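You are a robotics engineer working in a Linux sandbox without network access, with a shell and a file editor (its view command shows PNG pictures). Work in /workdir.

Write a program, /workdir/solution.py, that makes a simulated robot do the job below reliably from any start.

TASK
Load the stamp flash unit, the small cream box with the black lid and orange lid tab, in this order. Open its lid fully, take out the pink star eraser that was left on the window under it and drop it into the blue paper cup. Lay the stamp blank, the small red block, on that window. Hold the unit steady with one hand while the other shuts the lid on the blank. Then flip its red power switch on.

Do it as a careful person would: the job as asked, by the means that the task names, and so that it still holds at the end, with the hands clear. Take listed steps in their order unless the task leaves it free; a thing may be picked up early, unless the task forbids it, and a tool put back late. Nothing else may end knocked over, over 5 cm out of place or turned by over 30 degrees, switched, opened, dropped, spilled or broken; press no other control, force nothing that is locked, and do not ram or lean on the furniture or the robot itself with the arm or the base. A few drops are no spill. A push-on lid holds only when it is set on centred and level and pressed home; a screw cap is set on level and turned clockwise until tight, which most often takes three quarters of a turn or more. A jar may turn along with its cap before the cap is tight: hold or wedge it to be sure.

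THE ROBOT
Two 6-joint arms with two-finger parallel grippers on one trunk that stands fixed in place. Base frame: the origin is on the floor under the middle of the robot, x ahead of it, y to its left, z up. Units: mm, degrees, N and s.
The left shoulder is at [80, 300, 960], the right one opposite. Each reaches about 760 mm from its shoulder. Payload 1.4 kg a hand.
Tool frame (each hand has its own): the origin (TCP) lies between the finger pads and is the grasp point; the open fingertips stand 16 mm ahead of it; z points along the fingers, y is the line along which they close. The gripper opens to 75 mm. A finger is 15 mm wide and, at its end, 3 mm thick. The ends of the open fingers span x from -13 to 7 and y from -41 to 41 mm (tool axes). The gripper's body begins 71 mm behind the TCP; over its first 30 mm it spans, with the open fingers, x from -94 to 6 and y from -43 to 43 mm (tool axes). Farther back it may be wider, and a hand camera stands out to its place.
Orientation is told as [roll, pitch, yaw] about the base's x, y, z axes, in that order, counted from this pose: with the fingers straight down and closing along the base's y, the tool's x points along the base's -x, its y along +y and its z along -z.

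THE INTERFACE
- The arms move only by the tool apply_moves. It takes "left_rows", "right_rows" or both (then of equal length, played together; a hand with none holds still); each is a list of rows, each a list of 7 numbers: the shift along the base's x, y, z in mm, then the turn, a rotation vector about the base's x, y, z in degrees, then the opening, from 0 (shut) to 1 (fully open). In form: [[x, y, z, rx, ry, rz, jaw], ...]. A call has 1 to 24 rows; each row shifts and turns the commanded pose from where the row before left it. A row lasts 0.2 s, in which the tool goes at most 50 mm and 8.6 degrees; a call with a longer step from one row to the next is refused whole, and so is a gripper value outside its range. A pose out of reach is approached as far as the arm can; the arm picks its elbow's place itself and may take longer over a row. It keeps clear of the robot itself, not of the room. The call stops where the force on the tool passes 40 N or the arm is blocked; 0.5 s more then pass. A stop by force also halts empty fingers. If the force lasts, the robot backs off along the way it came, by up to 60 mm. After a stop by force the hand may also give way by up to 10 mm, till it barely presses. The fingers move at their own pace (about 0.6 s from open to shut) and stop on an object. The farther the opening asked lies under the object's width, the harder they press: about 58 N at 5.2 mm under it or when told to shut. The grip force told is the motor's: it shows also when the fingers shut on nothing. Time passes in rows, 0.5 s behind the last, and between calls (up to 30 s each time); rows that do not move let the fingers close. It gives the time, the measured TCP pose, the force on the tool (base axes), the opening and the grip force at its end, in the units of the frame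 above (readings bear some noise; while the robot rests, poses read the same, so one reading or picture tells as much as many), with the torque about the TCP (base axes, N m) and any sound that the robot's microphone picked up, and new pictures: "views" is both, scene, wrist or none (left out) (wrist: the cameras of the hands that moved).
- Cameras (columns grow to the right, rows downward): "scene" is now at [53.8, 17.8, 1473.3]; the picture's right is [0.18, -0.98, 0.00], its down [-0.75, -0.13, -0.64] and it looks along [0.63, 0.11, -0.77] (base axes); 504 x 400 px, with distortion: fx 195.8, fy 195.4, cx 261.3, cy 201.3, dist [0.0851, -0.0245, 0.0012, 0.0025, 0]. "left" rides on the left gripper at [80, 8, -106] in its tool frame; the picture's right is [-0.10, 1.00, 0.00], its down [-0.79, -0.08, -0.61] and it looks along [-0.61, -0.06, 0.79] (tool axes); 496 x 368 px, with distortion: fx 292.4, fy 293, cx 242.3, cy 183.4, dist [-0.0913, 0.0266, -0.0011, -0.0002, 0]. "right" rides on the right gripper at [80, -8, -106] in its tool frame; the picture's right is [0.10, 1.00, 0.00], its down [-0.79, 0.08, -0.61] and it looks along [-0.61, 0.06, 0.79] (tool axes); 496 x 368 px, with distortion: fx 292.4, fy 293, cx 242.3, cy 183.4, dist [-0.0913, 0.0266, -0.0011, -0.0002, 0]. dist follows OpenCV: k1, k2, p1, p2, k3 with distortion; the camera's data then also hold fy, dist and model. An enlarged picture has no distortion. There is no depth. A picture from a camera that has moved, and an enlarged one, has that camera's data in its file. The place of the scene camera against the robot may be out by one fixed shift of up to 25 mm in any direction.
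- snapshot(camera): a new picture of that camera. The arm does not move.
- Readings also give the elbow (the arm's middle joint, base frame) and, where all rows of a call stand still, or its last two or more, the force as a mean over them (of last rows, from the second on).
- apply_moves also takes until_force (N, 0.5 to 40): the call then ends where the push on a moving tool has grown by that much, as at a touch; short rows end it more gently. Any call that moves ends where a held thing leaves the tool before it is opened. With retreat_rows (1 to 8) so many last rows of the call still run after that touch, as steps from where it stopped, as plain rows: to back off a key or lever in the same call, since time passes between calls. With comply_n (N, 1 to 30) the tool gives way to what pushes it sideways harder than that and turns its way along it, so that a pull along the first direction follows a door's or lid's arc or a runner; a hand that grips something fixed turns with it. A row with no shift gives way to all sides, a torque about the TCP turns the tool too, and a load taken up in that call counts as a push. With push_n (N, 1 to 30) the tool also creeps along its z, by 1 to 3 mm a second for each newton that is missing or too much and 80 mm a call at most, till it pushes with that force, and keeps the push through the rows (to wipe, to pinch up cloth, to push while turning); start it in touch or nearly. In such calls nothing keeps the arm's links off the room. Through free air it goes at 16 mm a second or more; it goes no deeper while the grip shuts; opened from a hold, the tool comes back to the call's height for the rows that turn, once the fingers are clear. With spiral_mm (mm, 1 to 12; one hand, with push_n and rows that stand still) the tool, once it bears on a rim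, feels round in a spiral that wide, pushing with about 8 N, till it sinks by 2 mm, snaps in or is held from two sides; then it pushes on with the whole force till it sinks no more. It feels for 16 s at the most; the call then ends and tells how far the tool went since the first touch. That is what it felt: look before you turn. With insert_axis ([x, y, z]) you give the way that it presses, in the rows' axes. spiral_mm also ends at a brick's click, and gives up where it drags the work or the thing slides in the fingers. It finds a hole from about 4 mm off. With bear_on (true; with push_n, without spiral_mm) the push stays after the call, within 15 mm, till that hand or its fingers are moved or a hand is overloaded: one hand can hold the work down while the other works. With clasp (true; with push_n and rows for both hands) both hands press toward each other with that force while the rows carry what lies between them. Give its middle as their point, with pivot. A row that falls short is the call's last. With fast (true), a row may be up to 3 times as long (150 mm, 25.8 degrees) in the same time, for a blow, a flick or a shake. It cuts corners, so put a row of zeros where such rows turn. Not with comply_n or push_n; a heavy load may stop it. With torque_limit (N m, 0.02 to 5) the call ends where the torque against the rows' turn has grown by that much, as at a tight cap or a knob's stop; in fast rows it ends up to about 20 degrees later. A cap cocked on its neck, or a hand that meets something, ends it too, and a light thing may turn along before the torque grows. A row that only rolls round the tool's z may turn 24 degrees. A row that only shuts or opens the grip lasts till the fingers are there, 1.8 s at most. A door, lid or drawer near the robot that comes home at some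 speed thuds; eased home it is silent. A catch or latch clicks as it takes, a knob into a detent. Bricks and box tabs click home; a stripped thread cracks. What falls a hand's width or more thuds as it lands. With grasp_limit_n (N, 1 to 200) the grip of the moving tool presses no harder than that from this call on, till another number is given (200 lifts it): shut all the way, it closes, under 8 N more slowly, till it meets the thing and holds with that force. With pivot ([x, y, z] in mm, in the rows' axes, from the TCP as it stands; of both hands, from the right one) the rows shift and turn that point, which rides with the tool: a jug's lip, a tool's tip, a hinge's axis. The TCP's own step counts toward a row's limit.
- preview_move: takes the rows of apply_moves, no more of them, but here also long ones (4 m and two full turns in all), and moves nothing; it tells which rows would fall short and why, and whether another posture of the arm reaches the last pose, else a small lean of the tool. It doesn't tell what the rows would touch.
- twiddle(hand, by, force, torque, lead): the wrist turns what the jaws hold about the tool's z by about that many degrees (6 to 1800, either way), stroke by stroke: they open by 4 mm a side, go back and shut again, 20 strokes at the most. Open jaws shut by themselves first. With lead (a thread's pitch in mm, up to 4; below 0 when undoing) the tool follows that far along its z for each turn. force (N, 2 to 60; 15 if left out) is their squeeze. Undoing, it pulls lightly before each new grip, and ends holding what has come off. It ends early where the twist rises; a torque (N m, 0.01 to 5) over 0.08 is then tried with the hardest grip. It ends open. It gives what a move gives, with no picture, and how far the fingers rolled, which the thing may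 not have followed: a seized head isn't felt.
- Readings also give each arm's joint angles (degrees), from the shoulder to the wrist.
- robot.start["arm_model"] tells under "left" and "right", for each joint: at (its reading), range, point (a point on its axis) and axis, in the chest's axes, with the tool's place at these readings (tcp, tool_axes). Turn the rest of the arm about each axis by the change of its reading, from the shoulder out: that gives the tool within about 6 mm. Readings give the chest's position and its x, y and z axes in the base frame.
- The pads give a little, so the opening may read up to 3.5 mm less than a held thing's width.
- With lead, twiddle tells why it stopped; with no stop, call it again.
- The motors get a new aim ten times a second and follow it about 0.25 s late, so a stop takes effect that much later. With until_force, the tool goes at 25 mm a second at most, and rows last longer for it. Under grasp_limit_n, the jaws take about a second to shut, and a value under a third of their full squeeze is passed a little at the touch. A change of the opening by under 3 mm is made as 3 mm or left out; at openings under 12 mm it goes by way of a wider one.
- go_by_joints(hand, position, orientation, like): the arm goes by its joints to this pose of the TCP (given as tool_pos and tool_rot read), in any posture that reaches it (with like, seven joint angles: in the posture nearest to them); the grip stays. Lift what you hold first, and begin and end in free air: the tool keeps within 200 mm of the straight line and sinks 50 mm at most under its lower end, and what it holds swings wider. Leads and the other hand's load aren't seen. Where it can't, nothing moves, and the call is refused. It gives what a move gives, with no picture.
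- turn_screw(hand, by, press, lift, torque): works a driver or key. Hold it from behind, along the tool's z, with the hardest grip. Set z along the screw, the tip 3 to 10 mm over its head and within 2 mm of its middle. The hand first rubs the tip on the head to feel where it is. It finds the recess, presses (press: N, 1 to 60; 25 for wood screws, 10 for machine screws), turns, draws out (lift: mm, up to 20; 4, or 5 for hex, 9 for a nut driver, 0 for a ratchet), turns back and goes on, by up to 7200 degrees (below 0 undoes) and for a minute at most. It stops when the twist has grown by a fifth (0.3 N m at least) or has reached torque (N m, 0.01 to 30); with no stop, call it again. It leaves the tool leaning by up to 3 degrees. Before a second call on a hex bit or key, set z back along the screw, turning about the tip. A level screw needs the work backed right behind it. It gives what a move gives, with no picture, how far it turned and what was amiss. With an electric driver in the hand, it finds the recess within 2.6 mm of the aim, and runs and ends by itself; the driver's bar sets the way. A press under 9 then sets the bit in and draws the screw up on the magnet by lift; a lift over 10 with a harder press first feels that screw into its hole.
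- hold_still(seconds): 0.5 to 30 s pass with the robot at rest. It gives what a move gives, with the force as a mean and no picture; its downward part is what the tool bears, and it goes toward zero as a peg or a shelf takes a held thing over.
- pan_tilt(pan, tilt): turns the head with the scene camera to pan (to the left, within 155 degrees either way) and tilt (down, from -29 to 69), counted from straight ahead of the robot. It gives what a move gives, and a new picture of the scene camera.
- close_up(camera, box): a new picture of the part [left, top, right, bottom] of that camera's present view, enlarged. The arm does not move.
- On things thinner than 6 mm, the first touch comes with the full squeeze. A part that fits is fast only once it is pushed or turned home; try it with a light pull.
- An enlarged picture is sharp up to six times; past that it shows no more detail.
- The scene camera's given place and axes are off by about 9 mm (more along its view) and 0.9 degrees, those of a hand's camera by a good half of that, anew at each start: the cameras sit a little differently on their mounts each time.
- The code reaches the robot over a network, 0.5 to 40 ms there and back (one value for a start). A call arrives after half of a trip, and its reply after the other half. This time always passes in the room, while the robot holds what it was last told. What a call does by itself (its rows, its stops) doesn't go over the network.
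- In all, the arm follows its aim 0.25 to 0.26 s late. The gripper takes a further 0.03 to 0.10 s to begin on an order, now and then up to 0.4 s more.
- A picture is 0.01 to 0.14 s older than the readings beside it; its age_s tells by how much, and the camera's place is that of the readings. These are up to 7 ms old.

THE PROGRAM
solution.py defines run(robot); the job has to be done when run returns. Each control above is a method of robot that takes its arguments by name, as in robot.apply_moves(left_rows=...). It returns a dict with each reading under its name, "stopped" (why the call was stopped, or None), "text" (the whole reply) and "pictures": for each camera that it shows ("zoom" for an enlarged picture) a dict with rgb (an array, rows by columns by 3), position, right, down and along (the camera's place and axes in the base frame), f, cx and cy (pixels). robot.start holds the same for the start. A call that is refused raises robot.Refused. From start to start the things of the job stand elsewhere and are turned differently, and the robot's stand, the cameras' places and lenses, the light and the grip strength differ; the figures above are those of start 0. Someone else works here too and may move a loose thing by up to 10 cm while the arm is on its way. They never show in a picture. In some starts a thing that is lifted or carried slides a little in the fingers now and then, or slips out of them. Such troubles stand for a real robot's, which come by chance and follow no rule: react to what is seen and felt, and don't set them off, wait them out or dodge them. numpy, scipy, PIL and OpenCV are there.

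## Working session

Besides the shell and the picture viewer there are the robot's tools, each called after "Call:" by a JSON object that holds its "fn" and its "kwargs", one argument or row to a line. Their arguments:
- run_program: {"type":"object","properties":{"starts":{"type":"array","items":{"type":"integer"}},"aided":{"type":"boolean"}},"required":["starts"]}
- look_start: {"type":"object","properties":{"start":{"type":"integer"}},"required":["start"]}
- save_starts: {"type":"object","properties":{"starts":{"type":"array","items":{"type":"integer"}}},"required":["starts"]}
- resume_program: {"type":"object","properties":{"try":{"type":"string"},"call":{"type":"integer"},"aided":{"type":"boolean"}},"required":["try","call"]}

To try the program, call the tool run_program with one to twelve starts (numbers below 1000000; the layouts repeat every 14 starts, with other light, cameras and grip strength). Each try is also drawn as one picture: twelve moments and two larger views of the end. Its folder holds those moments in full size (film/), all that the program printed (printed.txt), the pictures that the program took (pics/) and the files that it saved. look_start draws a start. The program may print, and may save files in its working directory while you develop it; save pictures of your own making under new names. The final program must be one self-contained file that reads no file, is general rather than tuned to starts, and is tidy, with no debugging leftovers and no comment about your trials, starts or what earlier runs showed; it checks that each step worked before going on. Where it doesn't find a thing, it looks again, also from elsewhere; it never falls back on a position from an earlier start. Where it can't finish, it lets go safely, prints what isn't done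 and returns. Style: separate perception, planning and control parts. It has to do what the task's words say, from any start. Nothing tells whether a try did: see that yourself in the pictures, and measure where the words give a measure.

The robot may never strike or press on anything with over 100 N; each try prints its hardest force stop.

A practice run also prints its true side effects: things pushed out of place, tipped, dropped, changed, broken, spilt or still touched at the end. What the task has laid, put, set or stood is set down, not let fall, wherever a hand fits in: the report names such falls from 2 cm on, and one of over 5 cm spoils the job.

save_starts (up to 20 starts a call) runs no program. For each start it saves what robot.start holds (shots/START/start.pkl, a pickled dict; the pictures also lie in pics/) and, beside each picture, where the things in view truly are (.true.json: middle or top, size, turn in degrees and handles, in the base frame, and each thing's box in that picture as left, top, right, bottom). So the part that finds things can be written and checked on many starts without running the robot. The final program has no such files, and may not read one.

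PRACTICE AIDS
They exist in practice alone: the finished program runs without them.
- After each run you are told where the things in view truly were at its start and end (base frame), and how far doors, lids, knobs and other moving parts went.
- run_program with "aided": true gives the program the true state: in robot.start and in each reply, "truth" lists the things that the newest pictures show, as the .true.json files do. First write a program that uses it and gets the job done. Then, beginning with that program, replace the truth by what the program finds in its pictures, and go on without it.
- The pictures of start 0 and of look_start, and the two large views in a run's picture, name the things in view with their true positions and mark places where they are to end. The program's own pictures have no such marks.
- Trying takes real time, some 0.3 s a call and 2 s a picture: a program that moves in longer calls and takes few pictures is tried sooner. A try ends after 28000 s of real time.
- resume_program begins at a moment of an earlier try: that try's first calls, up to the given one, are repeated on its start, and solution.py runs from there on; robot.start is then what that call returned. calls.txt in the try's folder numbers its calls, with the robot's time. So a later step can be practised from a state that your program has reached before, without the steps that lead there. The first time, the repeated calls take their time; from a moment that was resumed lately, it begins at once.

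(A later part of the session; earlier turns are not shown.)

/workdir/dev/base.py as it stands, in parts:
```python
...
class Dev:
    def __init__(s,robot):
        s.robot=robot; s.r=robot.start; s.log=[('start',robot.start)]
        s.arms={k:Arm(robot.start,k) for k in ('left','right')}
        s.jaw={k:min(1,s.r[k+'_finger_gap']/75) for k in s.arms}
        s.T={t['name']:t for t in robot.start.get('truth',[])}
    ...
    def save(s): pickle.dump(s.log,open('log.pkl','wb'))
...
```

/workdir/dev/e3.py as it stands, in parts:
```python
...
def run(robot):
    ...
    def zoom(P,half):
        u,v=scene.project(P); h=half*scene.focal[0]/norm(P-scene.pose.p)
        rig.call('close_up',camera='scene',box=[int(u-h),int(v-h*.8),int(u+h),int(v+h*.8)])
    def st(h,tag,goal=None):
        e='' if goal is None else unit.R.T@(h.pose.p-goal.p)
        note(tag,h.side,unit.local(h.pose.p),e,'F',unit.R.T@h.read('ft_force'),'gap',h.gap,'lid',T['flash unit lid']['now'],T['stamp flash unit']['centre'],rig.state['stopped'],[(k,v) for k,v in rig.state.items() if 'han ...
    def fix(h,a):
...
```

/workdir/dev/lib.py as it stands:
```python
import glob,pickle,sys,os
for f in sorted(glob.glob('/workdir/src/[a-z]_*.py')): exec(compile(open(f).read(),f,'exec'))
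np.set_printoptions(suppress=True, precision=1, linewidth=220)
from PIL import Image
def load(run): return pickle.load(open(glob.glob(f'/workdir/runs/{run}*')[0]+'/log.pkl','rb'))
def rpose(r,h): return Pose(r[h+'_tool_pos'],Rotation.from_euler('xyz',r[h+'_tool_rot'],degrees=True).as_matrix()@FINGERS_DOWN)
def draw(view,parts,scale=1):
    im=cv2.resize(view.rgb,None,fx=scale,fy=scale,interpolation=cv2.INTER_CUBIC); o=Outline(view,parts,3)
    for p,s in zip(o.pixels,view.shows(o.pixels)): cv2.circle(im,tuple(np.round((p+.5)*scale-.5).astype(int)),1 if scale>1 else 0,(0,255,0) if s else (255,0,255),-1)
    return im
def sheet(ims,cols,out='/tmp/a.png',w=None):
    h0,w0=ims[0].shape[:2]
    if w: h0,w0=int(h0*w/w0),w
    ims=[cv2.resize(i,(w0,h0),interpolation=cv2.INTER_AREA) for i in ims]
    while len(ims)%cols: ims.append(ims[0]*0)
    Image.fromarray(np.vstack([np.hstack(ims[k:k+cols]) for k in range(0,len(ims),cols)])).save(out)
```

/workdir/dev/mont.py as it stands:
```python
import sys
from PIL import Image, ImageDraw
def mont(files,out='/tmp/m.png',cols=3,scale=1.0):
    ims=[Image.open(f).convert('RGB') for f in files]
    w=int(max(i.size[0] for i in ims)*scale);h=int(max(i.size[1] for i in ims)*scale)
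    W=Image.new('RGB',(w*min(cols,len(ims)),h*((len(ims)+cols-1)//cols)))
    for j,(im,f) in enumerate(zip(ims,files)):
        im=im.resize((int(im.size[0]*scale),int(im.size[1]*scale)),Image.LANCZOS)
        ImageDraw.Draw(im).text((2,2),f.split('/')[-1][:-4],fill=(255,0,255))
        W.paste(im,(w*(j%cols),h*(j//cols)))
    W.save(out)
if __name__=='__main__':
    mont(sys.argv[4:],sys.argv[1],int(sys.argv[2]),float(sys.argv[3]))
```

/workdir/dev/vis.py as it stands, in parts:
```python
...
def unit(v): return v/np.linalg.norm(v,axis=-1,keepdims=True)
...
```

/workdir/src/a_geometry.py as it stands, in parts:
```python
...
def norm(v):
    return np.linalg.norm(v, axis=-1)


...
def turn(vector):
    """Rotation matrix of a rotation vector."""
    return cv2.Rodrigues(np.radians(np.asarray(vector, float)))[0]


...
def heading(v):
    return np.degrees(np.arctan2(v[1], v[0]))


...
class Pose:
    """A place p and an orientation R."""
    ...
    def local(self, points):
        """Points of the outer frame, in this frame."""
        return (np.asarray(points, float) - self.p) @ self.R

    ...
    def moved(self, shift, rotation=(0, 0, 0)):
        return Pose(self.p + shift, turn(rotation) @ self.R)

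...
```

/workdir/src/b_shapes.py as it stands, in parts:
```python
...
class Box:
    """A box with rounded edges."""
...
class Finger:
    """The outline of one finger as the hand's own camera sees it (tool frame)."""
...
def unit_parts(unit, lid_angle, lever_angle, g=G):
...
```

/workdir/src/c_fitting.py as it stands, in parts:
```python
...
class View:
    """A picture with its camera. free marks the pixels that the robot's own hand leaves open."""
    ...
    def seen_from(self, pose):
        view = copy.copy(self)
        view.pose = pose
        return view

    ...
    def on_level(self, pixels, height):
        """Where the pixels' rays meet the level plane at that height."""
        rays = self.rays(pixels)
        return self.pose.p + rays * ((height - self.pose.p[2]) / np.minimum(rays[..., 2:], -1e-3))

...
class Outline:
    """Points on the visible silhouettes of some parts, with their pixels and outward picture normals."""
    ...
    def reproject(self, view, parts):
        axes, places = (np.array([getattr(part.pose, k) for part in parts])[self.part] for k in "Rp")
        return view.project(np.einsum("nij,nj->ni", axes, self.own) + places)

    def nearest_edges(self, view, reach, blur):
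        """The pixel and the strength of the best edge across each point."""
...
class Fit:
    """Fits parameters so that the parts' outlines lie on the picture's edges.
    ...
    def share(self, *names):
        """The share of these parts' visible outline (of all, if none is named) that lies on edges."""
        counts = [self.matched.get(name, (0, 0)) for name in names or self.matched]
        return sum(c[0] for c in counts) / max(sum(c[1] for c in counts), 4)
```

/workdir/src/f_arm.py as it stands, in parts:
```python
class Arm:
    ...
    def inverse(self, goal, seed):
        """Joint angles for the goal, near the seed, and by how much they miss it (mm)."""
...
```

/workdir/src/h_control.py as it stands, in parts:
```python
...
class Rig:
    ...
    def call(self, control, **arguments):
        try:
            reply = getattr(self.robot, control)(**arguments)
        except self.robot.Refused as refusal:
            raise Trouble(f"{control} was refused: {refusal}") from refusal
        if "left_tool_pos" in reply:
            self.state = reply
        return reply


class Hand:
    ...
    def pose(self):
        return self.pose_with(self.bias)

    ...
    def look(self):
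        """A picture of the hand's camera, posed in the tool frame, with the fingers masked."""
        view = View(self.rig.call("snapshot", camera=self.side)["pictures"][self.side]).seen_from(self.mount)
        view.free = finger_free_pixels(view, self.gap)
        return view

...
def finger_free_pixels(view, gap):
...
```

View /workdir/runs/006_start0/film.png

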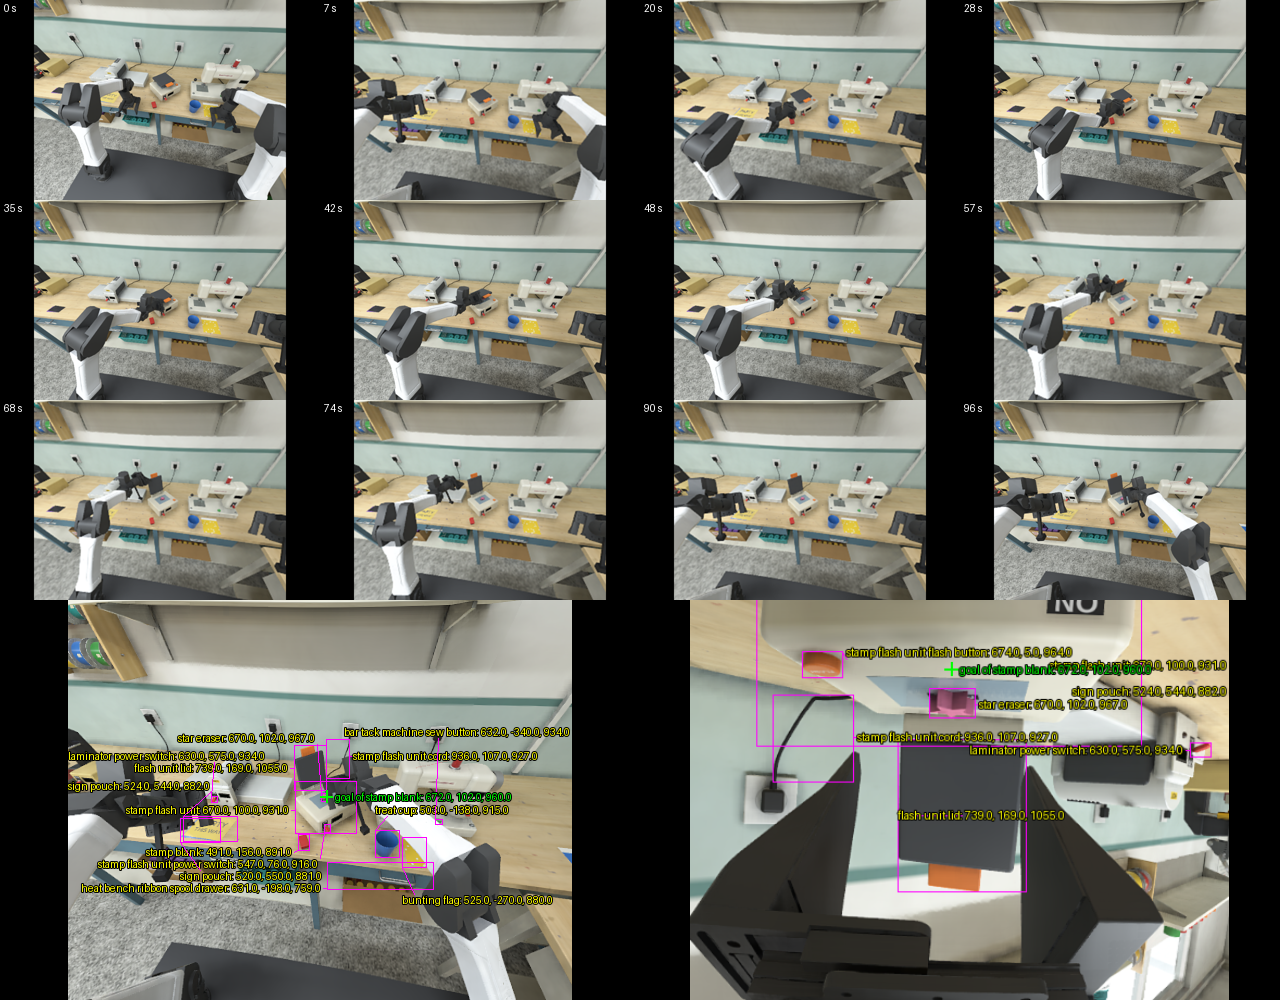

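```bash
cd /workdir; ls runs/006_start0 runs/006_start0/pics | head -120; cat runs/006_start0/notes.txt | cut -c1-220; cat dev/cal4.py
```

```text
runs/006_start0:
calls.txt
film
film.png
fix010.png
fix012.png
fix016.png
fix019.png
fix052.png
fix054.png
fix056.png
fix058.png
fix065.png
fix067.png
log.pkl
notes.txt
pics
printed.txt
solution.py

runs/006_start0/pics:
000_left.json
000_left.png
000_right.json
000_right.png
000_scene.json
000_scene.png
001_scene.json
001_scene.png
004_left.json
004_left.png
008_right.json
008_right.png
009_zoom.json
009_zoom.png
012_left.json
012_left.png
014_left.json
014_left.png
019_left.json
019_left.png
021_left.json
021_left.png
021_scene.json
021_scene.png
022_left.json
022_left.png
023_zoom.json
023_zoom.png
024_left.json
024_left.png
025_scene.json
025_scene.png
026_left.json
026_left.png
027_scene.json
027_scene.png
028_left.json
028_left.png
029_scene.json
029_scene.png
030_left.json
030_left.png
031_scene.json
031_scene.png
032_left.json
032_left.png
033_scene.json
033_scene.png
034_zoom.json
034_zoom.png
035_scene.json
035_scene.png
038_scene.json
038_scene.png
041_left.json
041_left.png
042_left.json
042_left.png
044_left.json
044_left.png
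045_left.json
045_left.png
046_left.json
046_left.png
048_left.json
048_left.png
049_left.json
049_left.png
050_left.json
050_left.png
055_left.json
055_left.png
059_left.json
059_left.png
061_left.json
061_left.png
064_left.json
064_left.png
066_left.json
066_left.png
067_zoom.json
067_zoom.png
071_zoom.json
071_zoom.png
072_zoom.json
072_zoom.png
074_right.json
074_right.png
077_right.json
077_right.png
[3] park left [-431.8   -6.4  200. ] [-0.5  0.6  0. ] F [1.8 1.4 2.2] gap 75.0 lid -0.0 [670.0, 100.0, 931.0] None []
[4] mount [-3.9  3.8  3.4  0.2  0.1 -0.2] 0.9827586206896551
[6] park right [ 133.8 -571.2  199.2] [-0.6  1.6 -0.8] F [2.1 1.9 2.5] gap 75.0 lid -0.0 [670.0, 100.0, 931.0] None []
[7] mount [-1.5  4.5  0.8 -0.4 -0.1  0.1] 0.9741379310344828
[9] look left [-152.9  -51.1  172.1] [-2.9 -1.1  2.1] F [-3.4 -2.4 -2.2] gap 75.0 lid -0.0 [670.0, 100.0, 931.0] None []
[10] fix left [-0.4 -0.4 -0.4 -1.1 -2.7  3.5 -9.1  9.2 -3.9] d [-7.1  1.1  4.2] [-4.6 -0.6  1.4] lid [0.1] 167 0.8
[12] fix left [-0.5 -0.3 -0.4 -0.5 -2.6  3.5 -8.3  9.5 -2.8] d [ 0.8  1.7 -2.1] [0.2 0.6 0.2] lid [-0.3] 86 0.68
[15] pre left [-125.2  -29.8  111.3] [-0.2 -0.8 -0.2] F [-1.1 -0.1  0.2] gap 31.5 lid -0.0 [670.0, 100.0, 931.0] None []
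[16] fix left [-0.5 -0.3 -0.4 -0.3 -2.6  3.2 -8.   9.  -1.7] d [ 0.3 -0.3  0.9] [ 0.2  0.  -0.1] lid [-0.3] 77 0.7
[17] pre left [-124.7  -29.8  112.3] [ 0.3 -0.8  0.8] F [-1.1  0.3  1.4] gap 31.5 lid -0.0 [670.0, 100.0, 931.0] None []
[18] in left [-63.  -30.4 109.6] [-1.  -1.4 -1.9] F [-3.1 -1.1  1.3] gap 31.5 lid -0.0 [670.0, 100.0, 931.0] None []
[19] fix left [-0.7 -0.3 -0.4 -0.1 -2.8  3.  -7.7  8.9 -1.5] d [ 0.3  1.2 -0.6] [ 0.2  0.1 -0. ] lid [-0.2] 58 0.79
[21] arc 5 left [-61.6 -29.1 110.3] [  0.4  -0.7 -11.1] F [ 0.3  0.3 -1.9] gap 31.5 lid -0.0 [670.0, 100.0, 931.0] None []
[22] arc 10 left [-62.4 -27.9 115.6] [ -0.4  -0.9 -15.7] F [ 0.7 -0.7 -2.2] gap 31.5 lid -0.0 [670.0, 100.0, 931.0] None []
[23] arc 15 left [-63.2 -27.3 116.2] [ -1.2  -2.6 -24.8] F [-0.3 -0.6 -2.8] gap 31.7 lid -0.0 [670.0, 100.0, 931.0] None []
[24] arc 20 left [-64.6 -27.1 116. ] [ -2.6  -5.4 -34.3] F [-1.  -0.7 -4.6] gap 31.7 lid 0.3 [670.0, 100.0, 931.0] None []
[25] arc 25 left [-64.9 -26.2 121.4] [ -2.9  -8.6 -38.1] F [-0.9 -2.2 -4.7] gap 31.9 lid 3.0 [670.0, 100.0, 931.0] None []
[26] arc 30 left [-64.6 -24.5 129.7] [ -2.6 -11.5 -38.6] F [-3.5 -2.8 -4.3] gap 31.9 lid 7.5 [670.0, 100.0, 931.0] None []
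[27] arc 35 left [-63.6 -22.4 137.5] [ -1.6 -14.9 -39.1] F [-3.5 -2.7 -2.4] gap 32.1 lid 11.6 [670.0, 100.0, 931.0] None []
[28] arc 40 left [-64.  -20.2 145. ] [ -2.  -18.8 -39.5] F [-4.9 -5.6 -3.6] gap 32.3 lid 15.7 [670.0, 100.0, 931.0] None []
[29] arc 45 left [-61.3 -15.7 160.8] [  0.7 -21.1 -30.8] F [ 1.  -0.1 -0.6] gap 31.7 lid 24.1 [670.0, 100.0, 931.0] stopped in row 5 (left hand): the held thing left the tool; the commanded pose is now the measured one [
[30] arc 50 left [-60.7   4.2 191.7] [ 1.3 -8.7 -6.6] F [-5.7 -4.9 -1.7] gap 31.7 lid 40.8 [670.0, 100.0, 931.0] None []
[33] open left [-61.8   7.7 193.2]  F [-2.6 -2.9 -0.6] gap 69.9 lid 34.1 [670.0, 100.0, 931.0] None []
[35] open left [-61.7   7.8 193.2]  F [-3.1 -2.8 -1.2] gap 69.9 lid 34.1 [670.0, 100.0, 931.0] None []
[38] arc 60 left [-60.4  22.9 209. ] [ 1.6 -6.4 -0.5] F [-3.2 -4.5 -1.1] gap 31.9 lid 53.4 [670.0, 100.0, 931.0] None []
[39] arc 70 left [-60.2  42.5 218.5] [ 1.8 -4.9  0.9] F [-3.1 -3.3 -2.1] gap 31.9 lid 64.7 [670.0, 100.0, 931.0] None []
[40] arc 80 left [-60.6  62.8 224.3] [ 1.4 -3.9  1.8] F [-4.7 -4.7 -0.8] gap 31.9 lid 75.5 [670.0, 100.0, 931.0] None []
[41] arc 90 left [-60.1  84.3 227.1] [ 1.9 -2.2  3.1] F [-4.3 -4.5 -0.8] gap 31.9 lid 86.4 [670.0, 100.0, 931.0] None []
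[42] arc 95 left [-61.5  94.7 227.7] [ 0.5 -1.7  4.2] F [-3.7 -5.9 -0.7] gap 31.9 lid 91.7 [670.0, 100.0, 931.0] None []
[43] arc 100 left [-61.5 106.5 227.6] [0.5 0.2 5.6] F [-2.6 -4.2 -1.2] gap 31.9 lid 97.3 [670.0, 100.0, 931.0] None []
[44] arc 105 left [-60.3 112.6 227. ] [ 1.7 -3.4  7.3] F [-4.7 -6.2 -1. ] gap 31.9 lid 100.0 [670.0, 100.0, 931.0] None []
[45] arc 108 left [-58.4 113.2 226.5] [ 3.6 -8.5  8.6] F [-5.  -6.4 -1.3] gap 31.9 lid 100.0 [670.0, 100.0, 931.0] None []
[49] out left [-126.5  115.5  218.6] [ 3.5  5.3 -2.6] F [ 3.6  3.  -0.3] gap 44.8 lid 100.0 [670.0, 100.0, 931.0] None []
[52] fix left [-0.5 -0.2 -0.5 -0.3 -3.6  3.  -7.4 10.3 -1.3] d [-0.7 -3.  -0.1] [ 0.1 -0.1 -1.1] lid [99.5] 49 0.94
[53] look left [-120.5  -36.3  198.2] [-0.5  3.7  8.2] F [3.1 2.1 3.5] gap 74.9 lid 100.0 [670.0, 100.0, 931.0] None []
[54] fix left [-0.3 -0.  -0.7 -0.6 -2.9  3.5 -8.5 10.7 -1.9] d [0.8 0.4 0.3] [ 0.1 -0.5  0.8] lid [99.9] 190 0.95
[55] look left [-70.4 -19.3 152.7] [-0.4  5.7  2.7] F [3.5 2.6 1.4] gap 74.9 lid 100.0 [670.0, 100.0, 931.0] None []
[56] fix left [-0.5  0.  -0.7 -0.5 -2.7  3.4 -8.5 10.2 -2. ] d [ 0.5  1.5 -0.8] [0.2 0.  0.2] lid [99.7] 157 0.91
[57] look left [-41.7  -4.9 137.6] [-1.7  5.1 12.6] F [0.3 0.6 1.7] gap 74.9 lid 100.0 [670.0, 100.0, 931.0] None []
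[58] fix left [-0.5  0.1 -0.7 -0.7 -2.6  3.2 -9.1 10.1 -2.1] d [-0.1  0.1 -0.6] [ 0.2 -0.1 -0.1] lid [99.6] 137 0.88
[64] look right [ -17.9 -200.9  161.7] [ 2.1 -0.9  1.7] F [-1.  -6.2 -3. ] gap 75.0 lid 100.0 [670.0, 100.0, 931.0] None []
[65] fix right [-0.2  0.4  0.6  1.7 -0.2 -1.1  6.4 -2.3  1.9] d [ 1.1 -7.8 -8.6] [-1.8  2.   0.8] lid [99.7] 185 0.88
[66] look right [ -19.2 -111.1  154.9] [ 0.8 -1.1  4.9] F [0.4 0.9 1.7] gap 75.0 lid 100.0 [670.0, 100.0, 931.0] None []
[67] fix right [-0.3  0.4  0.6  1.9 -0.3 -1.4  6.6 -1.4  1.4] d [ 0.4 -0.3 -1.8] [-0.3  0.1  0.1] lid [100.6] 181 0.9
from vis import *
import pickle,time,sys
from PIL import Image
from scipy.optimize import least_squares
F=dict(t0=0.3,t1=2,a1=2.3,az=14,k1y=6.6,k1z=-9.6,k2y=23.8,k2z=-52,b0x=-13.5,b0z=11,b1x=-38.5,b1z=-22,x=6.5,b0y=0.4,b1y=1.2)
log=pickle.load(open('../runs/004_start0/log.pkl','rb'))
R=axis_rot((0,0,1),np.radians(-45)); t=np.array([670,100,880.])
obs=[]
for i,(tag,r) in enumerate(log):
    for c,p in r.get('pictures',{}).items():
        if tag=='look':
            tv=toolview(r,c); x=fit(lambda x:(tv.moved(x),finger_parts(F,75)),[4,4,4,.4,.4,.4],30)[0]; tv=tv.moved(x); tv.free=finger_mask(tv,75)
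            obs.append((c,tv,np.array(r[c+'_tool_pos']),rpy_to_R(r[c+'_tool_rot'])))
        elif i==2: obs.append((c,View(p),None,None))
p=__import__('json').load(open('../runs/003_start0/pics/002_zoom.json')); p['rgb']=np.array(Image.open('../runs/003_start0/pics/002_zoom.png').convert('RGB')); obs.append(('zoom',View(p),None,None))
def place(o,x):
    c,tv,p,Rt=o
    if p is None: return tv.moved(x)
    Rt=rot(np.radians(x[3:]))@Rt; v=copy.copy(tv); v.pos=p+x[:3]+Rt@tv.pos; v.R=Rt@tv.R; return v
g=dict(G0); X=[None]*len(obs)
SIG=lambda o: np.array([15,15,15,1,1,1.]) if o[2] is None else np.array([10,10,10,4,4,4.])
for rnd in range(5):
    data=[]
    for i,o in enumerate(obs):
        parts=unit_parts(g,R,t); b=lambda x:(place(o,x),parts); t0=time.time()
        x,sc,fr,D=fit(b,SIG(o),60) if rnd<2 else refine(b,X[i],np.zeros(6),SIG(o),4,((6,.8),(5,.8)))
        if rnd<2: x,sc,fr,D=refine(b,x,np.zeros(6),SIG(o),4,((8,1),))
        X[i]=x; data.append(D)
        if rnd in (0,4): print(o[0],x.round(1),round(sc),round(fr,2),np.median(np.abs(D['e'])).round(2),round(time.time()-t0,2))
    keys=[k for k in g if k not in ('bu','bv','bz1','tv1','br','lr','tr')]
    P0=unit_parts(g,R,t)
    def res(z):
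        gg=dict(g); gg.update(zip(keys,z)); P1=unit_parts(gg,R,t); out=[]
        Rr=np.array([p.R for p in P1]); c=np.array([p.c for p in P1]); sc=np.array([a.half/b.half for a,b in zip(P1,P0)])
        for i,(o,D) in enumerate(zip(obs,data)):
            K=D['K']; x=z[len(keys)+6*i:][:6]
            out.append(((place(o,x).project(np.einsum('nij,nj->ni',Rr[K],D['L']*sc[K])+c[K])-D['q'])*D['n']).sum(1)*np.sqrt(D['w']))
            out.append(x/SIG(o))
        out.append((z[:len(keys)]-[G0[k] for k in keys])/5)
        return np.concatenate(out)
    z=least_squares(res,np.r_[[g[k] for k in keys],np.concatenate(X)],loss='cauchy',f_scale=[2,2,1,.6,.5][rnd],max_nfev=10).x
    g.update(zip(keys,z)); X=list(z[len(keys):].reshape(-1,6))
print({k:round(float(a),1) for k,a in g.items()})
ims=[cv2.resize(draw(place(o,x),unit_parts(g,R,t),1),(496,368)) for o,x in zip(obs,X)]
Image.fromarray(np.vstack([np.hstack(ims[:4]),np.hstack(ims[4:8])])).save('/tmp/a.png')
```

```bash
cd /workdir; python3 dev/mont.py /tmp/a.png 3 1 runs/006_start0/pics/{071_zoom,072_zoom,009_zoom,061_left,064_left,066_left,074_right,077_right,059_left}.png
```

```text
(no output)
```

View /tmp/a.png

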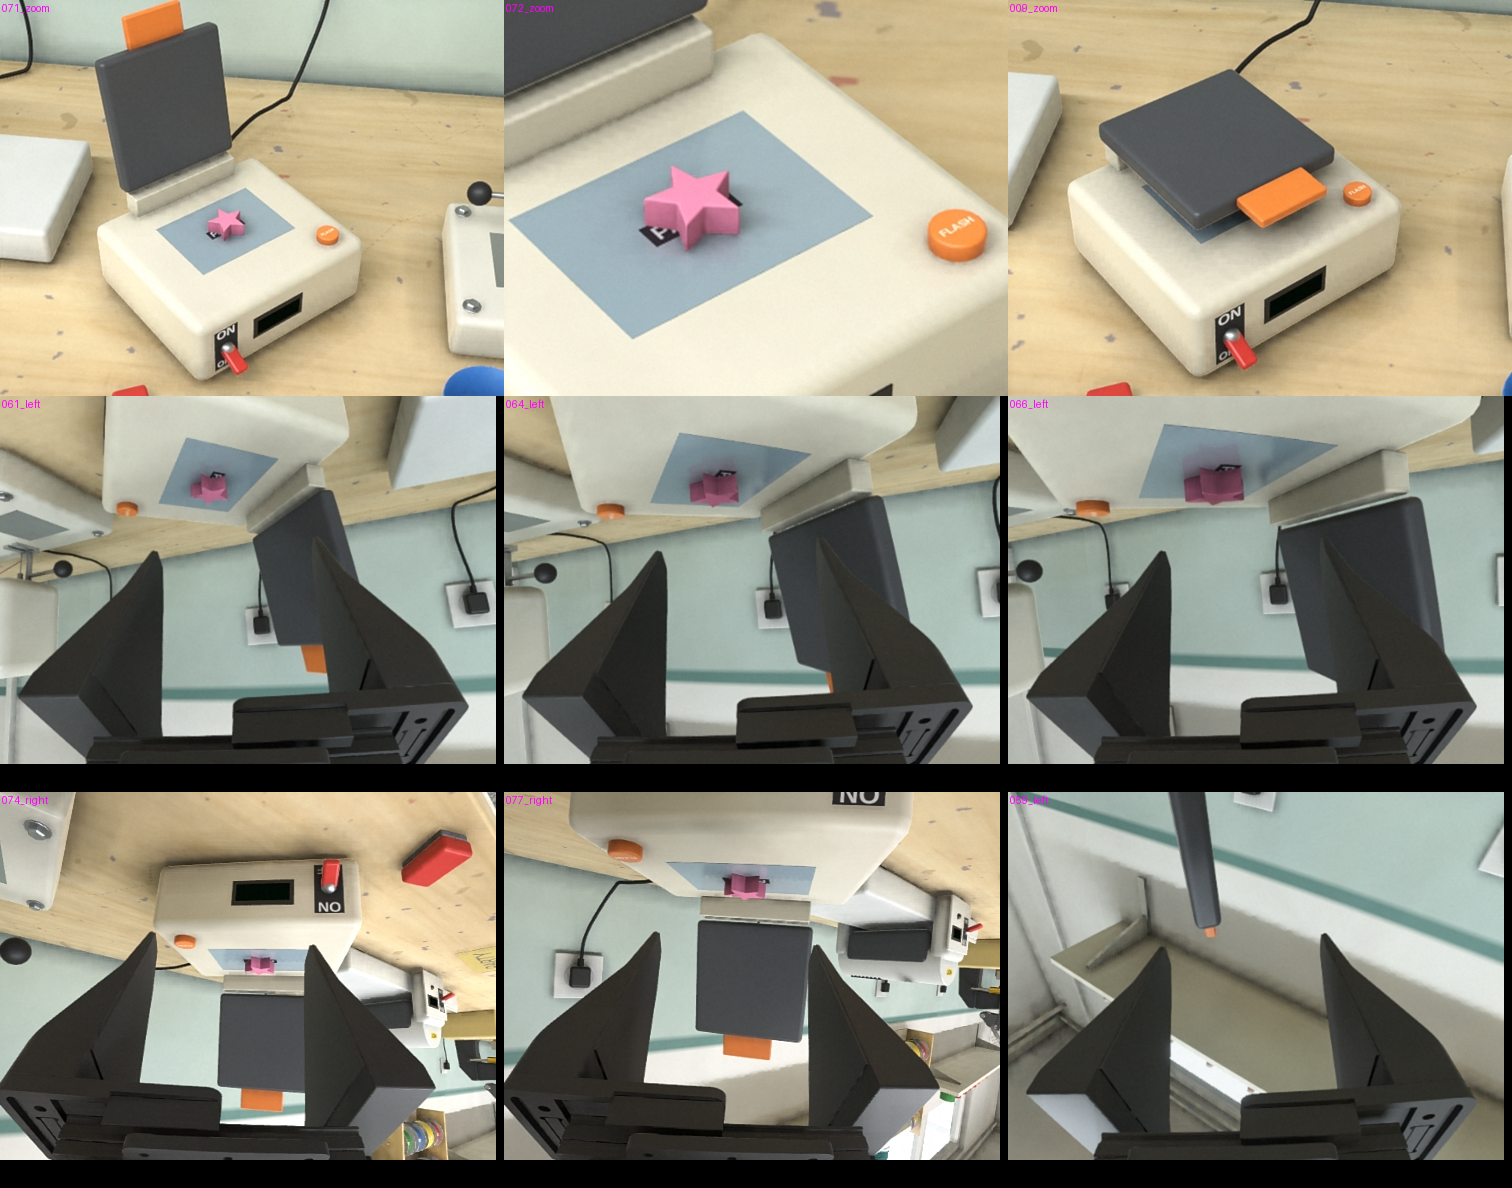

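```bash
cd /workdir/dev; cat > cal6.py <<'EOF'
from lib import *
from scipy.optimize import least_squares
log=load('006'); unit=Pose((670,100,880),turn(Z*-45))
obs=[]; last=log[0][2]; lid=0
mounts={}
for i,(n,k,r) in enumerate(log):
    if 'left_tool_pos' in r: last=r
    for t in r.get('truth',[]):
        if t['name']=='flash unit lid': lid=t['now']
    if n=='snapshot' and k['camera']!='scene':
        c=k['camera']; v=View(r['pictures'][c]); m=rpose(last,c).inverse()@v.pose; gap=last[c+'_finger_gap']
        if c not in mounts:
            fingers=[Finger(s,gap) for s in (-1,1)]
            f=Fit(lambda x:(v.seen_from(m.moved(x[:3],x[3:])),fingers),[5,4,5,.35,.35,.35],30,2.0); mounts[c]=m.moved(f.x[:3],f.x[3:]); continue
        v=v.seen_from(mounts[c]); v.free=finger_free_pixels(v,gap)
        if i in (10,54,56,58,65,67): obs.append((c,v,rpose(last,c),lid))
    if n=='close_up' and (lid<0.1 or lid>99.9) and i!=20 and i!=59: obs.append(('zoom',View(r['pictures']['zoom']),None,lid)); print(i)
def place(o,x):
    c,v,p,_=o
    return v.seen_from(v.pose.moved(x[:3],x[3:])) if p is None else v.seen_from(p.moved(x[:3],x[3:])@v.pose)
def parts(g,a):
    lid=unit@Pose((0,g['Hv'],g['Hz']),turn(-X*a))@Pose((0,-g['Hv'],-g['Hz'])); P=unit_parts(unit,a,-24,g)
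    P[1]=Box("lid", lid, (-g['lu'], g['lv0'], g['lz0']), (g['lu'], g['lv1'], g['lz1']), g['lr'], "dark")
    P[2]=Box("tab", lid, (-g['tu'], g['tv0'], g['tz0']), (g['tu'], g['tv1'], g['tz1']), g['tr'], "orange")
    return P
g=dict(G,Hv=85,Hz=110); G0=dict(g); Xs=[None]*len(obs)
SIG=lambda o: np.array([15,15,15,1,1,1.]) if o[2] is None else np.array([10,10,10,4,4,4.])
for rnd in range(4):
    data=[]
    for i,o in enumerate(obs):
        P=parts(g,o[3]); f=Fit(lambda x:(place(o,x),P),SIG(o),80 if o[2] is None else 60,3.0); Xs[i]=f.x
        ol=Outline(place(o,f.x),P,3.0); tg,st=ol.nearest_edges(place(o,f.x),5,.8); w=np.clip(st/.15,0,1)*(st>.03)*np.where(ol.shades=='pale',.3,1)
        data.append((ol,tg,w))
        if rnd in (0,3): print(o[0],o[3],f.x,round(f.score),round(f.share(),2),np.median(np.abs(f.debug[3])).round(2))
    keys=[k for k in g if k not in ('bu','bv','bz1','tv1','br','lr','tr','hu','hv0','hv1')]
    P0=[parts(g,o[3]) for o in obs]
    def res(z):
        gg=dict(g); gg.update(zip(keys,z)); out=[]; PP={a:parts(gg,a) for a in {o[3] for o in obs}}
        for i,(o,(ol,tg,w)) in enumerate(zip(obs,data)):
            P1=PP[o[3]]; sc=np.array([a.half/b.half for a,b in zip(P1,P0[i])]); x=z[len(keys)+6*i:][:6]
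            o2=copy.copy(ol); o2.own=ol.own*sc[ol.part]
            out.append(((o2.reproject(place(o,x),P1)-tg)*ol.normals).sum(1)*np.sqrt(w)); out.append(x/SIG(o))
        out.append((z[:len(keys)]-[G0[k] for k in keys])/3)
        return np.concatenate(out)
    z=least_squares(res,np.r_[[g[k] for k in keys],np.concatenate(Xs)],loss='cauchy',f_scale=[2,1,.6,.5][rnd],max_nfev=10).x
    g.update(zip(keys,z)); Xs=list(z[len(keys):].reshape(-1,6))
print({k:round(float(a),1) for k,a in g.items()})
sheet([draw(place(o,x),parts(g,o[3]),1) for o,x in zip(obs,Xs)],3)
pickle.dump([(place(o,x),o[3]) for o,x in zip(obs,Xs)],open('/tmp/views.pkl','wb'))
EOF
time python3 cal6.py
```

```text
8
62
63
zoom -0.0 [ -7.9 -11.8   3.8  -0.2  -0.8  -0.9] 365 0.96 0.24
left -0.0 [-7.1  1.2  3.9 -4.7 -0.6  1.4] 276 0.79 0.3
left 100.0 [-8.   1.2  3.3 -4.7 -0.3  1.5] 315 0.95 0.23
left 100.0 [-6.5  3.4  3.7 -4.6 -0.1  0.9] 264 0.93 0.33
left 100.0 [-6.5  3.9  3.6 -4.5 -0.2  0.4] 228 0.86 0.45
zoom 100.0 [ -6.2 -13.4   7.8  -0.2  -0.5  -0.8] 442 0.94 0.25
zoom 100.0 [ -5.  -15.    8.   -0.2  -0.4  -0.7] 171 0.97 0.47
right 100.0 [ 1.2 -8.  -8.5 -1.9  2.1  0.9] 305 0.88 0.38
right 100.0 [  3.1  -7.9 -13.5  -2.4   1.9   0.8] 295 0.89 0.24
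zoom -0.0 [-7.  -9.   6.8 -0.4 -0.6 -1. ] 367 0.95 0.16
left -0.0 [-7.   2.   4.2 -4.9 -0.5  1.4] 278 0.79 0.24
left 100.0 [-7.1  2.2  2.8 -4.9 -0.2  1.2] 327 0.97 0.15
left 100.0 [-6.   4.   3.6 -4.8  0.1  0.6] 264 0.97 0.27
left 100.0 [-6.3  4.3  3.5 -4.7 -0.   0.1] 236 0.9 0.29
zoom 100.0 [ -6.1 -10.6   7.8  -0.4  -0.5  -1. ] 476 0.98 0.11
zoom 100.0 [-4.8 -8.1  7.7 -0.6 -0.5 -1. ] 188 1.0 0.16
right 100.0 [ 1.1 -7.4 -8.1 -2.1  2.1  0.8] 299 0.87 0.34
right 100.0 [  3.   -7.6 -13.2  -2.6   2.    0.7] 311 0.93 0.19
{'bu': 100.0, 'bv': 90.0, 'bz0': 5.5, 'bz1': 80.0, 'br': 10.0, 'lu': 64.2, 'lv0': -44.5, 'lv1': 88.8, 'lz0': 103.4, 'lz1': 119.5, 'lr': 4.0, 'tu': 28.6, 'tv0': -73.9, 'tv1': -45.0, 'tz0': 108.9, 'tz1': 120.7, 'tr': 2.0, 'du0': -38.6, 'du1': 18.2, 'dz0': 33.3, 'dz1': 57.7, 'pu': 12.5, 'pz0': 17.5, 'pz1': 66.8, 'wu': 54.8, 'wv0': -34.7, 'wv1': 44.7, 'kr': 10.3, 'kz': 87.2, 'su': 7.1, 'sl': 27.1, 'sh': 2.4, 'hu': 60.0, 'hv0': 70.0, 'hv1': 88.0, 'Hv': 84.6, 'Hz': 109.6}
real	0m13.391s
user	0m15.657s
sys	0m0.623s
```

View /tmp/a.png

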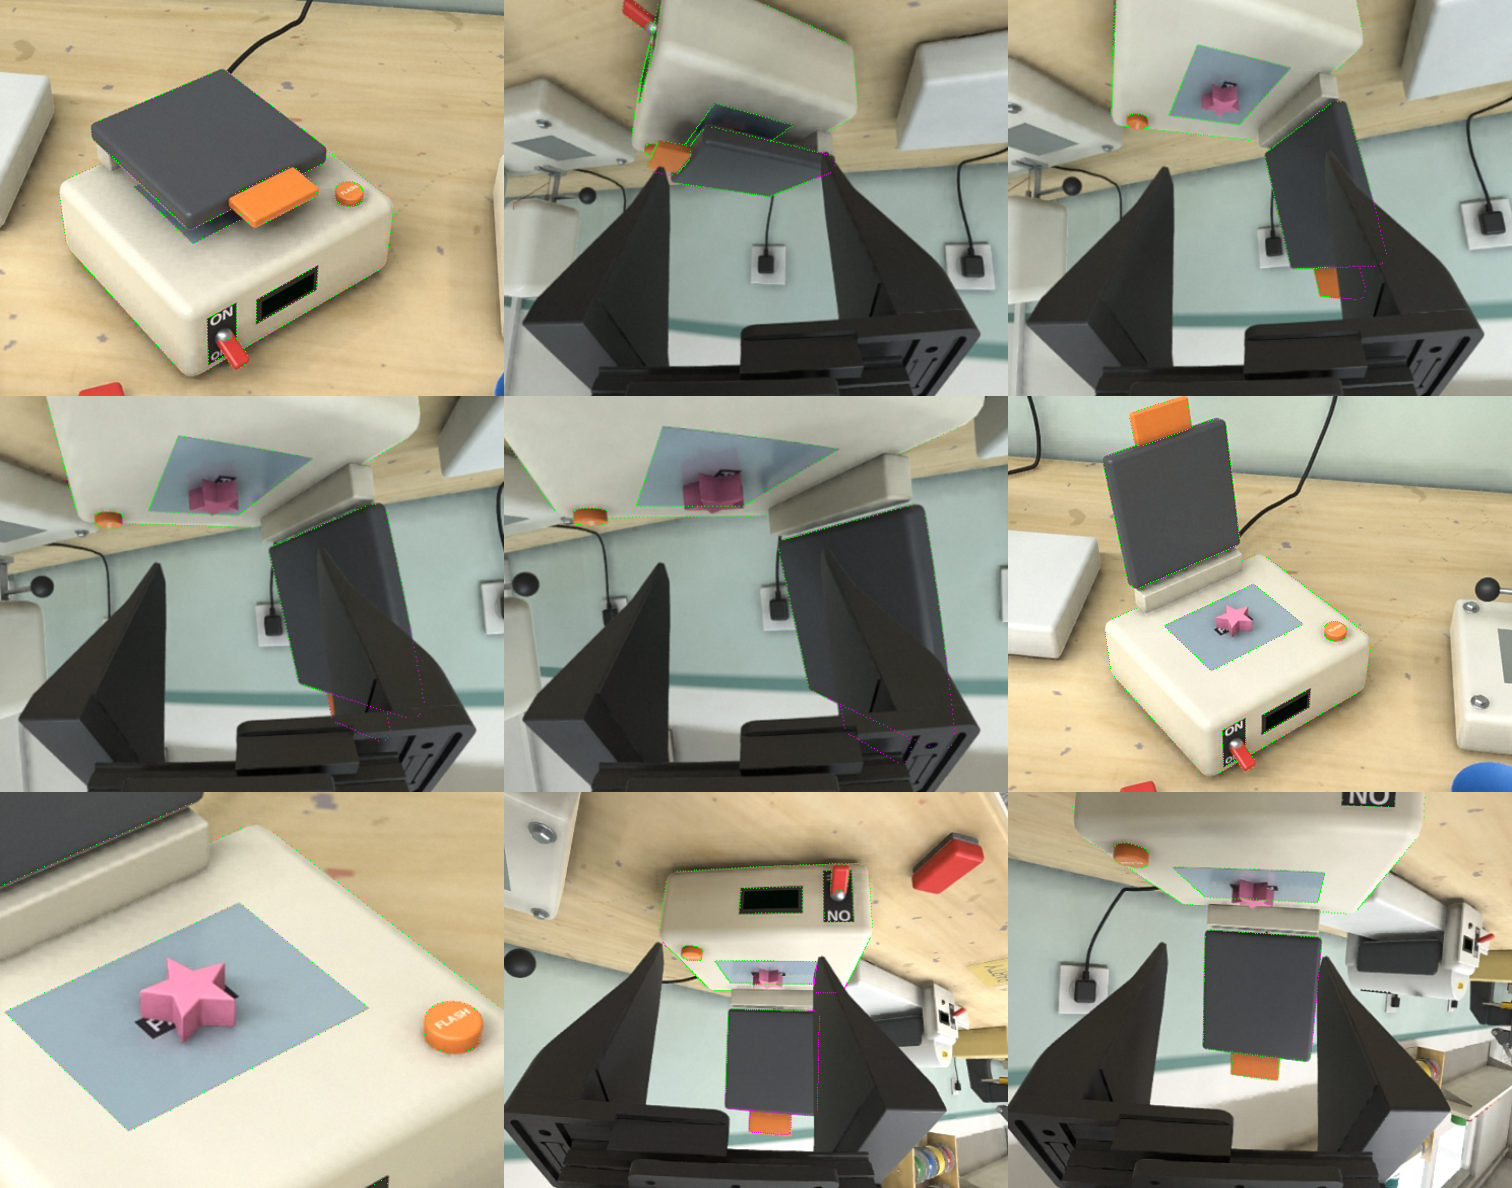

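```bash
cd /workdir/dev; cat > /tmp/m.py <<'EOF'
import sys; sys.path.insert(0,'/workdir/dev')
from lib import *
V=pickle.load(open('/tmp/views.pkl','rb')); unit=Pose((670,100,880),turn(Z*-45))
v=V[6][0]; im=v.rgb[140:270,120:260]; im=cv2.resize(im,None,fx=7,fy=7,interpolation=cv2.INTER_CUBIC)
Image.fromarray(im).save('/tmp/a.png')
v=V[5][0]
for p,h in (((132,198),980),((137,214),960),((233,154),980),((232,173),960),((128,206),960)): print(unit.local(v.on_level(np.array(p,float),h)))
v=V[6][0]
for p,h in (((208,75),960),((208,28),980),((0,163),960)): print(unit.local(v.on_level(np.array(p,float),h)))
EOF
python3 /tmp/m.py; python3 - <<'EOF'
import json,glob
for s in (0,1,2,3,6):
    for f in glob.glob(f'/workdir/shots/{s}/pics/*scene*.true.json'):
        T=json.load(open(f))
        T=T if isinstance(T,list) else T.get('things',T)
        for t in T:
            if t['name'] in ('star eraser','stamp blank','treat cup','goal of stamp blank','flash unit lid','stamp flash unit power switch'): print(s,t)
EOF
```

```text
[-59.3  77.6 100. ]
[-56.9  75.3  80. ]
[ 63.4  77.2 100. ]
[58.8 72.9 80. ]
[-57.4  91.4  80. ]
[59.1 70.6 80. ]
[ 61.7  74.1 100. ]
[-38.   73.5  80. ]
0 {'name': 'flash unit lid', 'centre': [683.0, 113.0, 991.0], 'handles': [[626.0, 56.0, 994.0]], 'moves': 'turns', 'axis': [-0.71, 0.71, 0.0], 'pivot': [730.0, 160.0, 990.0], 'now': -0.0, 'shut_open': [0.0, 100.0], 'box': [236, 144, 281, 175]}
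0 {'name': 'treat cup', 'centre': [503.0, -138.0, 915.0], 'size': [76.0, 74.0, 70.0], 'yaw': -123.0, 'tilt': 0, 'foot_top_z': [880.0, 950.0], 'box': [310, 200, 334, 226]}
0 {'name': 'stamp blank', 'centre': [491.0, 156.0, 891.0], 'size': [54.0, 32.0, 23.0], 'yaw': -154.0, 'tilt': 0, 'foot_top_z': [880.0, 903.0], 'box': [234, 203, 245, 217]}
0 {'name': 'stamp flash unit power switch', 'centre': [547.0, 76.0, 916.0], 'handles': [[543.0, 72.0, 913.0]], 'moves': 'turns', 'axis': [-0.71, 0.71, 0.0], 'pivot': [557.0, 86.0, 922.0], 'now': -0.0, 'shut_open': [0.0, 48.0], 'box': [260, 193, 266, 201]}
1 {'name': 'flash unit lid', 'centre': [683.0, -87.0, 991.0], 'handles': [[626.0, -144.0, 994.0]], 'moves': 'turns', 'axis': [-0.71, 0.71, 0.0], 'pivot': [730.0, -40.0, 990.0], 'now': -0.0, 'shut_open': [0.0, 100.0], 'box': [208, 192, 270, 231]}
1 {'name': 'treat cup', 'centre': [570.0, -331.0, 915.0], 'size': [76.0, 74.0, 70.0], 'yaw': 92.0, 'tilt': 0, 'foot_top_z': [880.0, 950.0], 'box': [314, 224, 334, 253]}
1 {'name': 'stamp blank', 'centre': [581.0, 103.0, 891.0], 'size': [54.0, 32.0, 23.0], 'yaw': 90.0, 'tilt': 0, 'foot_top_z': [880.0, 903.0], 'box': [170, 261, 191, 278]}
1 {'name': 'stamp flash unit power switch', 'centre': [547.0, -124.0, 916.0], 'handles': [[543.0, -128.0, 913.0]], 'moves': 'turns', 'axis': [-0.71, 0.71, 0.0], 'pivot': [557.0, -114.0, 922.0], 'now': -0.0, 'shut_open': [0.0, 48.0], 'box': [257, 253, 266, 262]}
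2 {'name': 'flash unit lid', 'centre': [633.0, -37.0, 991.0], 'handles': [[576.0, -94.0, 994.0]], 'moves': 'turns', 'axis': [-0.71, 0.71, 0.0], 'pivot': [680.0, 10.0, 990.0], 'now': -0.0, 'shut_open': [0.0, 100.0], 'box': [240, 192, 288, 226]}
2 {'name': 'treat cup', 'centre': [476.0, -292.0, 915.0], 'size': [76.0, 74.0, 70.0], 'yaw': -103.0, 'tilt': 0, 'foot_top_z': [880.0, 950.0], 'box': [329, 241, 355, 270]}
2 {'name': 'stamp blank', 'centre': [477.0, 172.0, 891.0], 'size': [54.0, 32.0, 23.0], 'yaw': -12.0, 'tilt': 0, 'foot_top_z': [880.0, 903.0], 'box': [197, 250, 212, 268]}
2 {'name': 'stamp flash unit power switch', 'centre': [497.0, -74.0, 916.0], 'handles': [[493.0, -78.0, 913.0]], 'moves': 'turns', 'axis': [-0.71, 0.71, 0.0], 'pivot': [507.0, -64.0, 922.0], 'now': -0.0, 'shut_open': [0.0, 48.0], 'box': [271, 245, 278, 254]}
3 {'name': 'flash unit lid', 'centre': [733.0, 63.0, 991.0], 'handles': [[676.0, 6.0, 994.0]], 'moves': 'turns', 'axis': [-0.71, 0.71, 0.0], 'pivot': [780.0, 110.0, 990.0], 'now': -0.0, 'shut_open': [0.0, 100.0], 'box': [253, 139, 307, 174]}
3 {'name': 'treat cup', 'centre': [603.0, -145.0, 915.0], 'size': [76.0, 74.0, 70.0], 'yaw': 93.0, 'tilt': 0, 'foot_top_z': [880.0, 950.0], 'box': [330, 189, 358, 220]}
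3 {'name': 'stamp blank', 'centre': [631.0, 254.0, 891.0], 'size': [54.0, 32.0, 23.0], 'yaw': 91.0, 'tilt': 0, 'foot_top_z': [880.0, 903.0], 'box': [213, 186, 230, 197]}
3 {'name': 'stamp flash unit power switch', 'centre': [597.0, 26.0, 916.0], 'handles': [[593.0, 22.0, 913.0]], 'moves': 'turns', 'axis': [-0.71, 0.71, 0.0], 'pivot': [607.0, 36.0, 922.0], 'now': -0.0, 'shut_open': [0.0, 48.0], 'box': [282, 196, 290, 205]}
6 {'name': 'flash unit lid', 'centre': [683.0, -87.0, 991.0], 'handles': [[626.0, -144.0, 994.0]], 'moves': 'turns', 'axis': [-0.71, 0.71, 0.0], 'pivot': [730.0, -40.0, 990.0], 'now': -0.0, 'shut_open': [0.0, 100.0], 'box': [190, 161, 239, 190]}
6 {'name': 'treat cup', 'centre': [510.0, -348.0, 915.0], 'size': [76.0, 74.0, 70.0], 'yaw': 73.0, 'tilt': 0, 'foot_top_z': [880.0, 950.0], 'box': [283, 193, 296, 211]}
6 {'name': 'stamp blank', 'centre': [534.0, 76.0, 891.0], 'size': [54.0, 32.0, 23.0], 'yaw': -30.0, 'tilt': 0, 'foot_top_z': [880.0, 903.0], 'box': [176, 223, 190, 239]}
6 {'name': 'stamp flash unit power switch', 'centre': [547.0, -124.0, 916.0], 'handles': [[543.0, -128.0, 913.0]], 'moves': 'turns', 'axis': [-0.71, 0.71, 0.0], 'pivot': [557.0, -114.0, 922.0], 'now': -0.0, 'shut_open': [0.0, 48.0], 'box': [232, 205, 239, 212]}
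```

View /tmp/a.png

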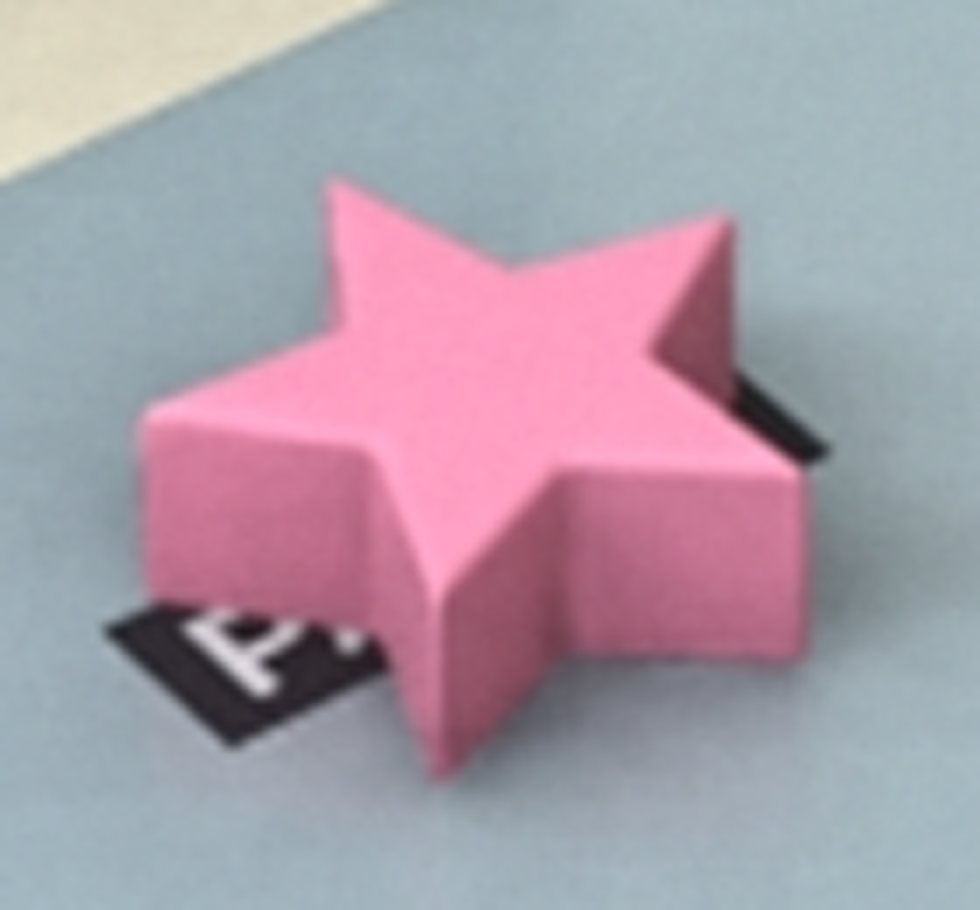

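```bash
cd /workdir/dev; cat > /tmp/m.py <<'EOF'
import sys; sys.path.insert(0,'/workdir/dev')
from lib import *
V=pickle.load(open('/tmp/views.pkl','rb')); unit=Pose((670,100,880),turn(Z*-45))
v=V[6][0]
f=lambda p:(np.array(p,float)+.5)/7-.5+[120,140]
top=[(330,172),(512,268),(737,212),(655,352),(812,475),(562,468),(438,598),(372,452),(135,418),(338,330)]
for h in (973,974,975):
    P=v.on_level(f(top),h); c=P.mean(0); print(h,c,norm(P-c),[round(heading(p-c)) for p in P]); print(P[[4,6,8]]-v.on_level(f([(810,660),(440,785),(143,600)]),960))
log=load('006')
for n,k,r in log:
    for t in r.get('truth',[]):
        if 'eraser' in t['name'] or 'goal' in t['name']: last=t; s=str({a:b for a,b in t.items() if a!='box'}); globals().setdefault('S',set()).add(s)
print(*S,sep='\n')
EOF
python3 /tmp/m.py; cat ../runs/006_start0/printed.txt | tail -30
```

```text
973 [672.8 102.4 973. ] [18.7  8.7 18.7  8.9 18.7  8.6 18.2  8.8 18.8  8.7] [35, 1, -36, -70, -108, -145, -180, 145, 109, 74]
[[-0.2 -0.  13. ]
 [-0.1  0.  13. ]
 [-0.5  0.1 13. ]]
974 [671.6 102.2 974. ] [18.7  8.7 18.6  8.9 18.7  8.5 18.1  8.8 18.8  8.7] [35, 1, -36, -70, -108, -145, -180, 145, 109, 74]
[[-1.4 -0.1 14. ]
 [-1.2 -0.2 14. ]
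 [-1.7 -0.1 14. ]]
975 [670.4 102.  975. ] [18.6  8.7 18.6  8.8 18.7  8.5 18.1  8.8 18.8  8.7] [35, 1, -36, -70, -108, -145, -180, 145, 109, 74]
[[-2.6 -0.3 15. ]
 [-2.4 -0.3 15. ]
 [-2.8 -0.3 15. ]]
{'name': 'star eraser', 'centre': [670.0, 102.0, 967.0], 'size': [36.0, 34.0, 14.0], 'yaw': -90.0, 'tilt': 0, 'foot_top_z': [960.0, 974.0]}
```

```bash
cd /workdir; python3 dev/mont.py /tmp/a.png 4 0.8 $(for s in 0 1 2 3 4 5 6 7 8 9 10 11 12 13; do ls shots/$s/pics/*scene.png; done)
```

```text
(no output)
```

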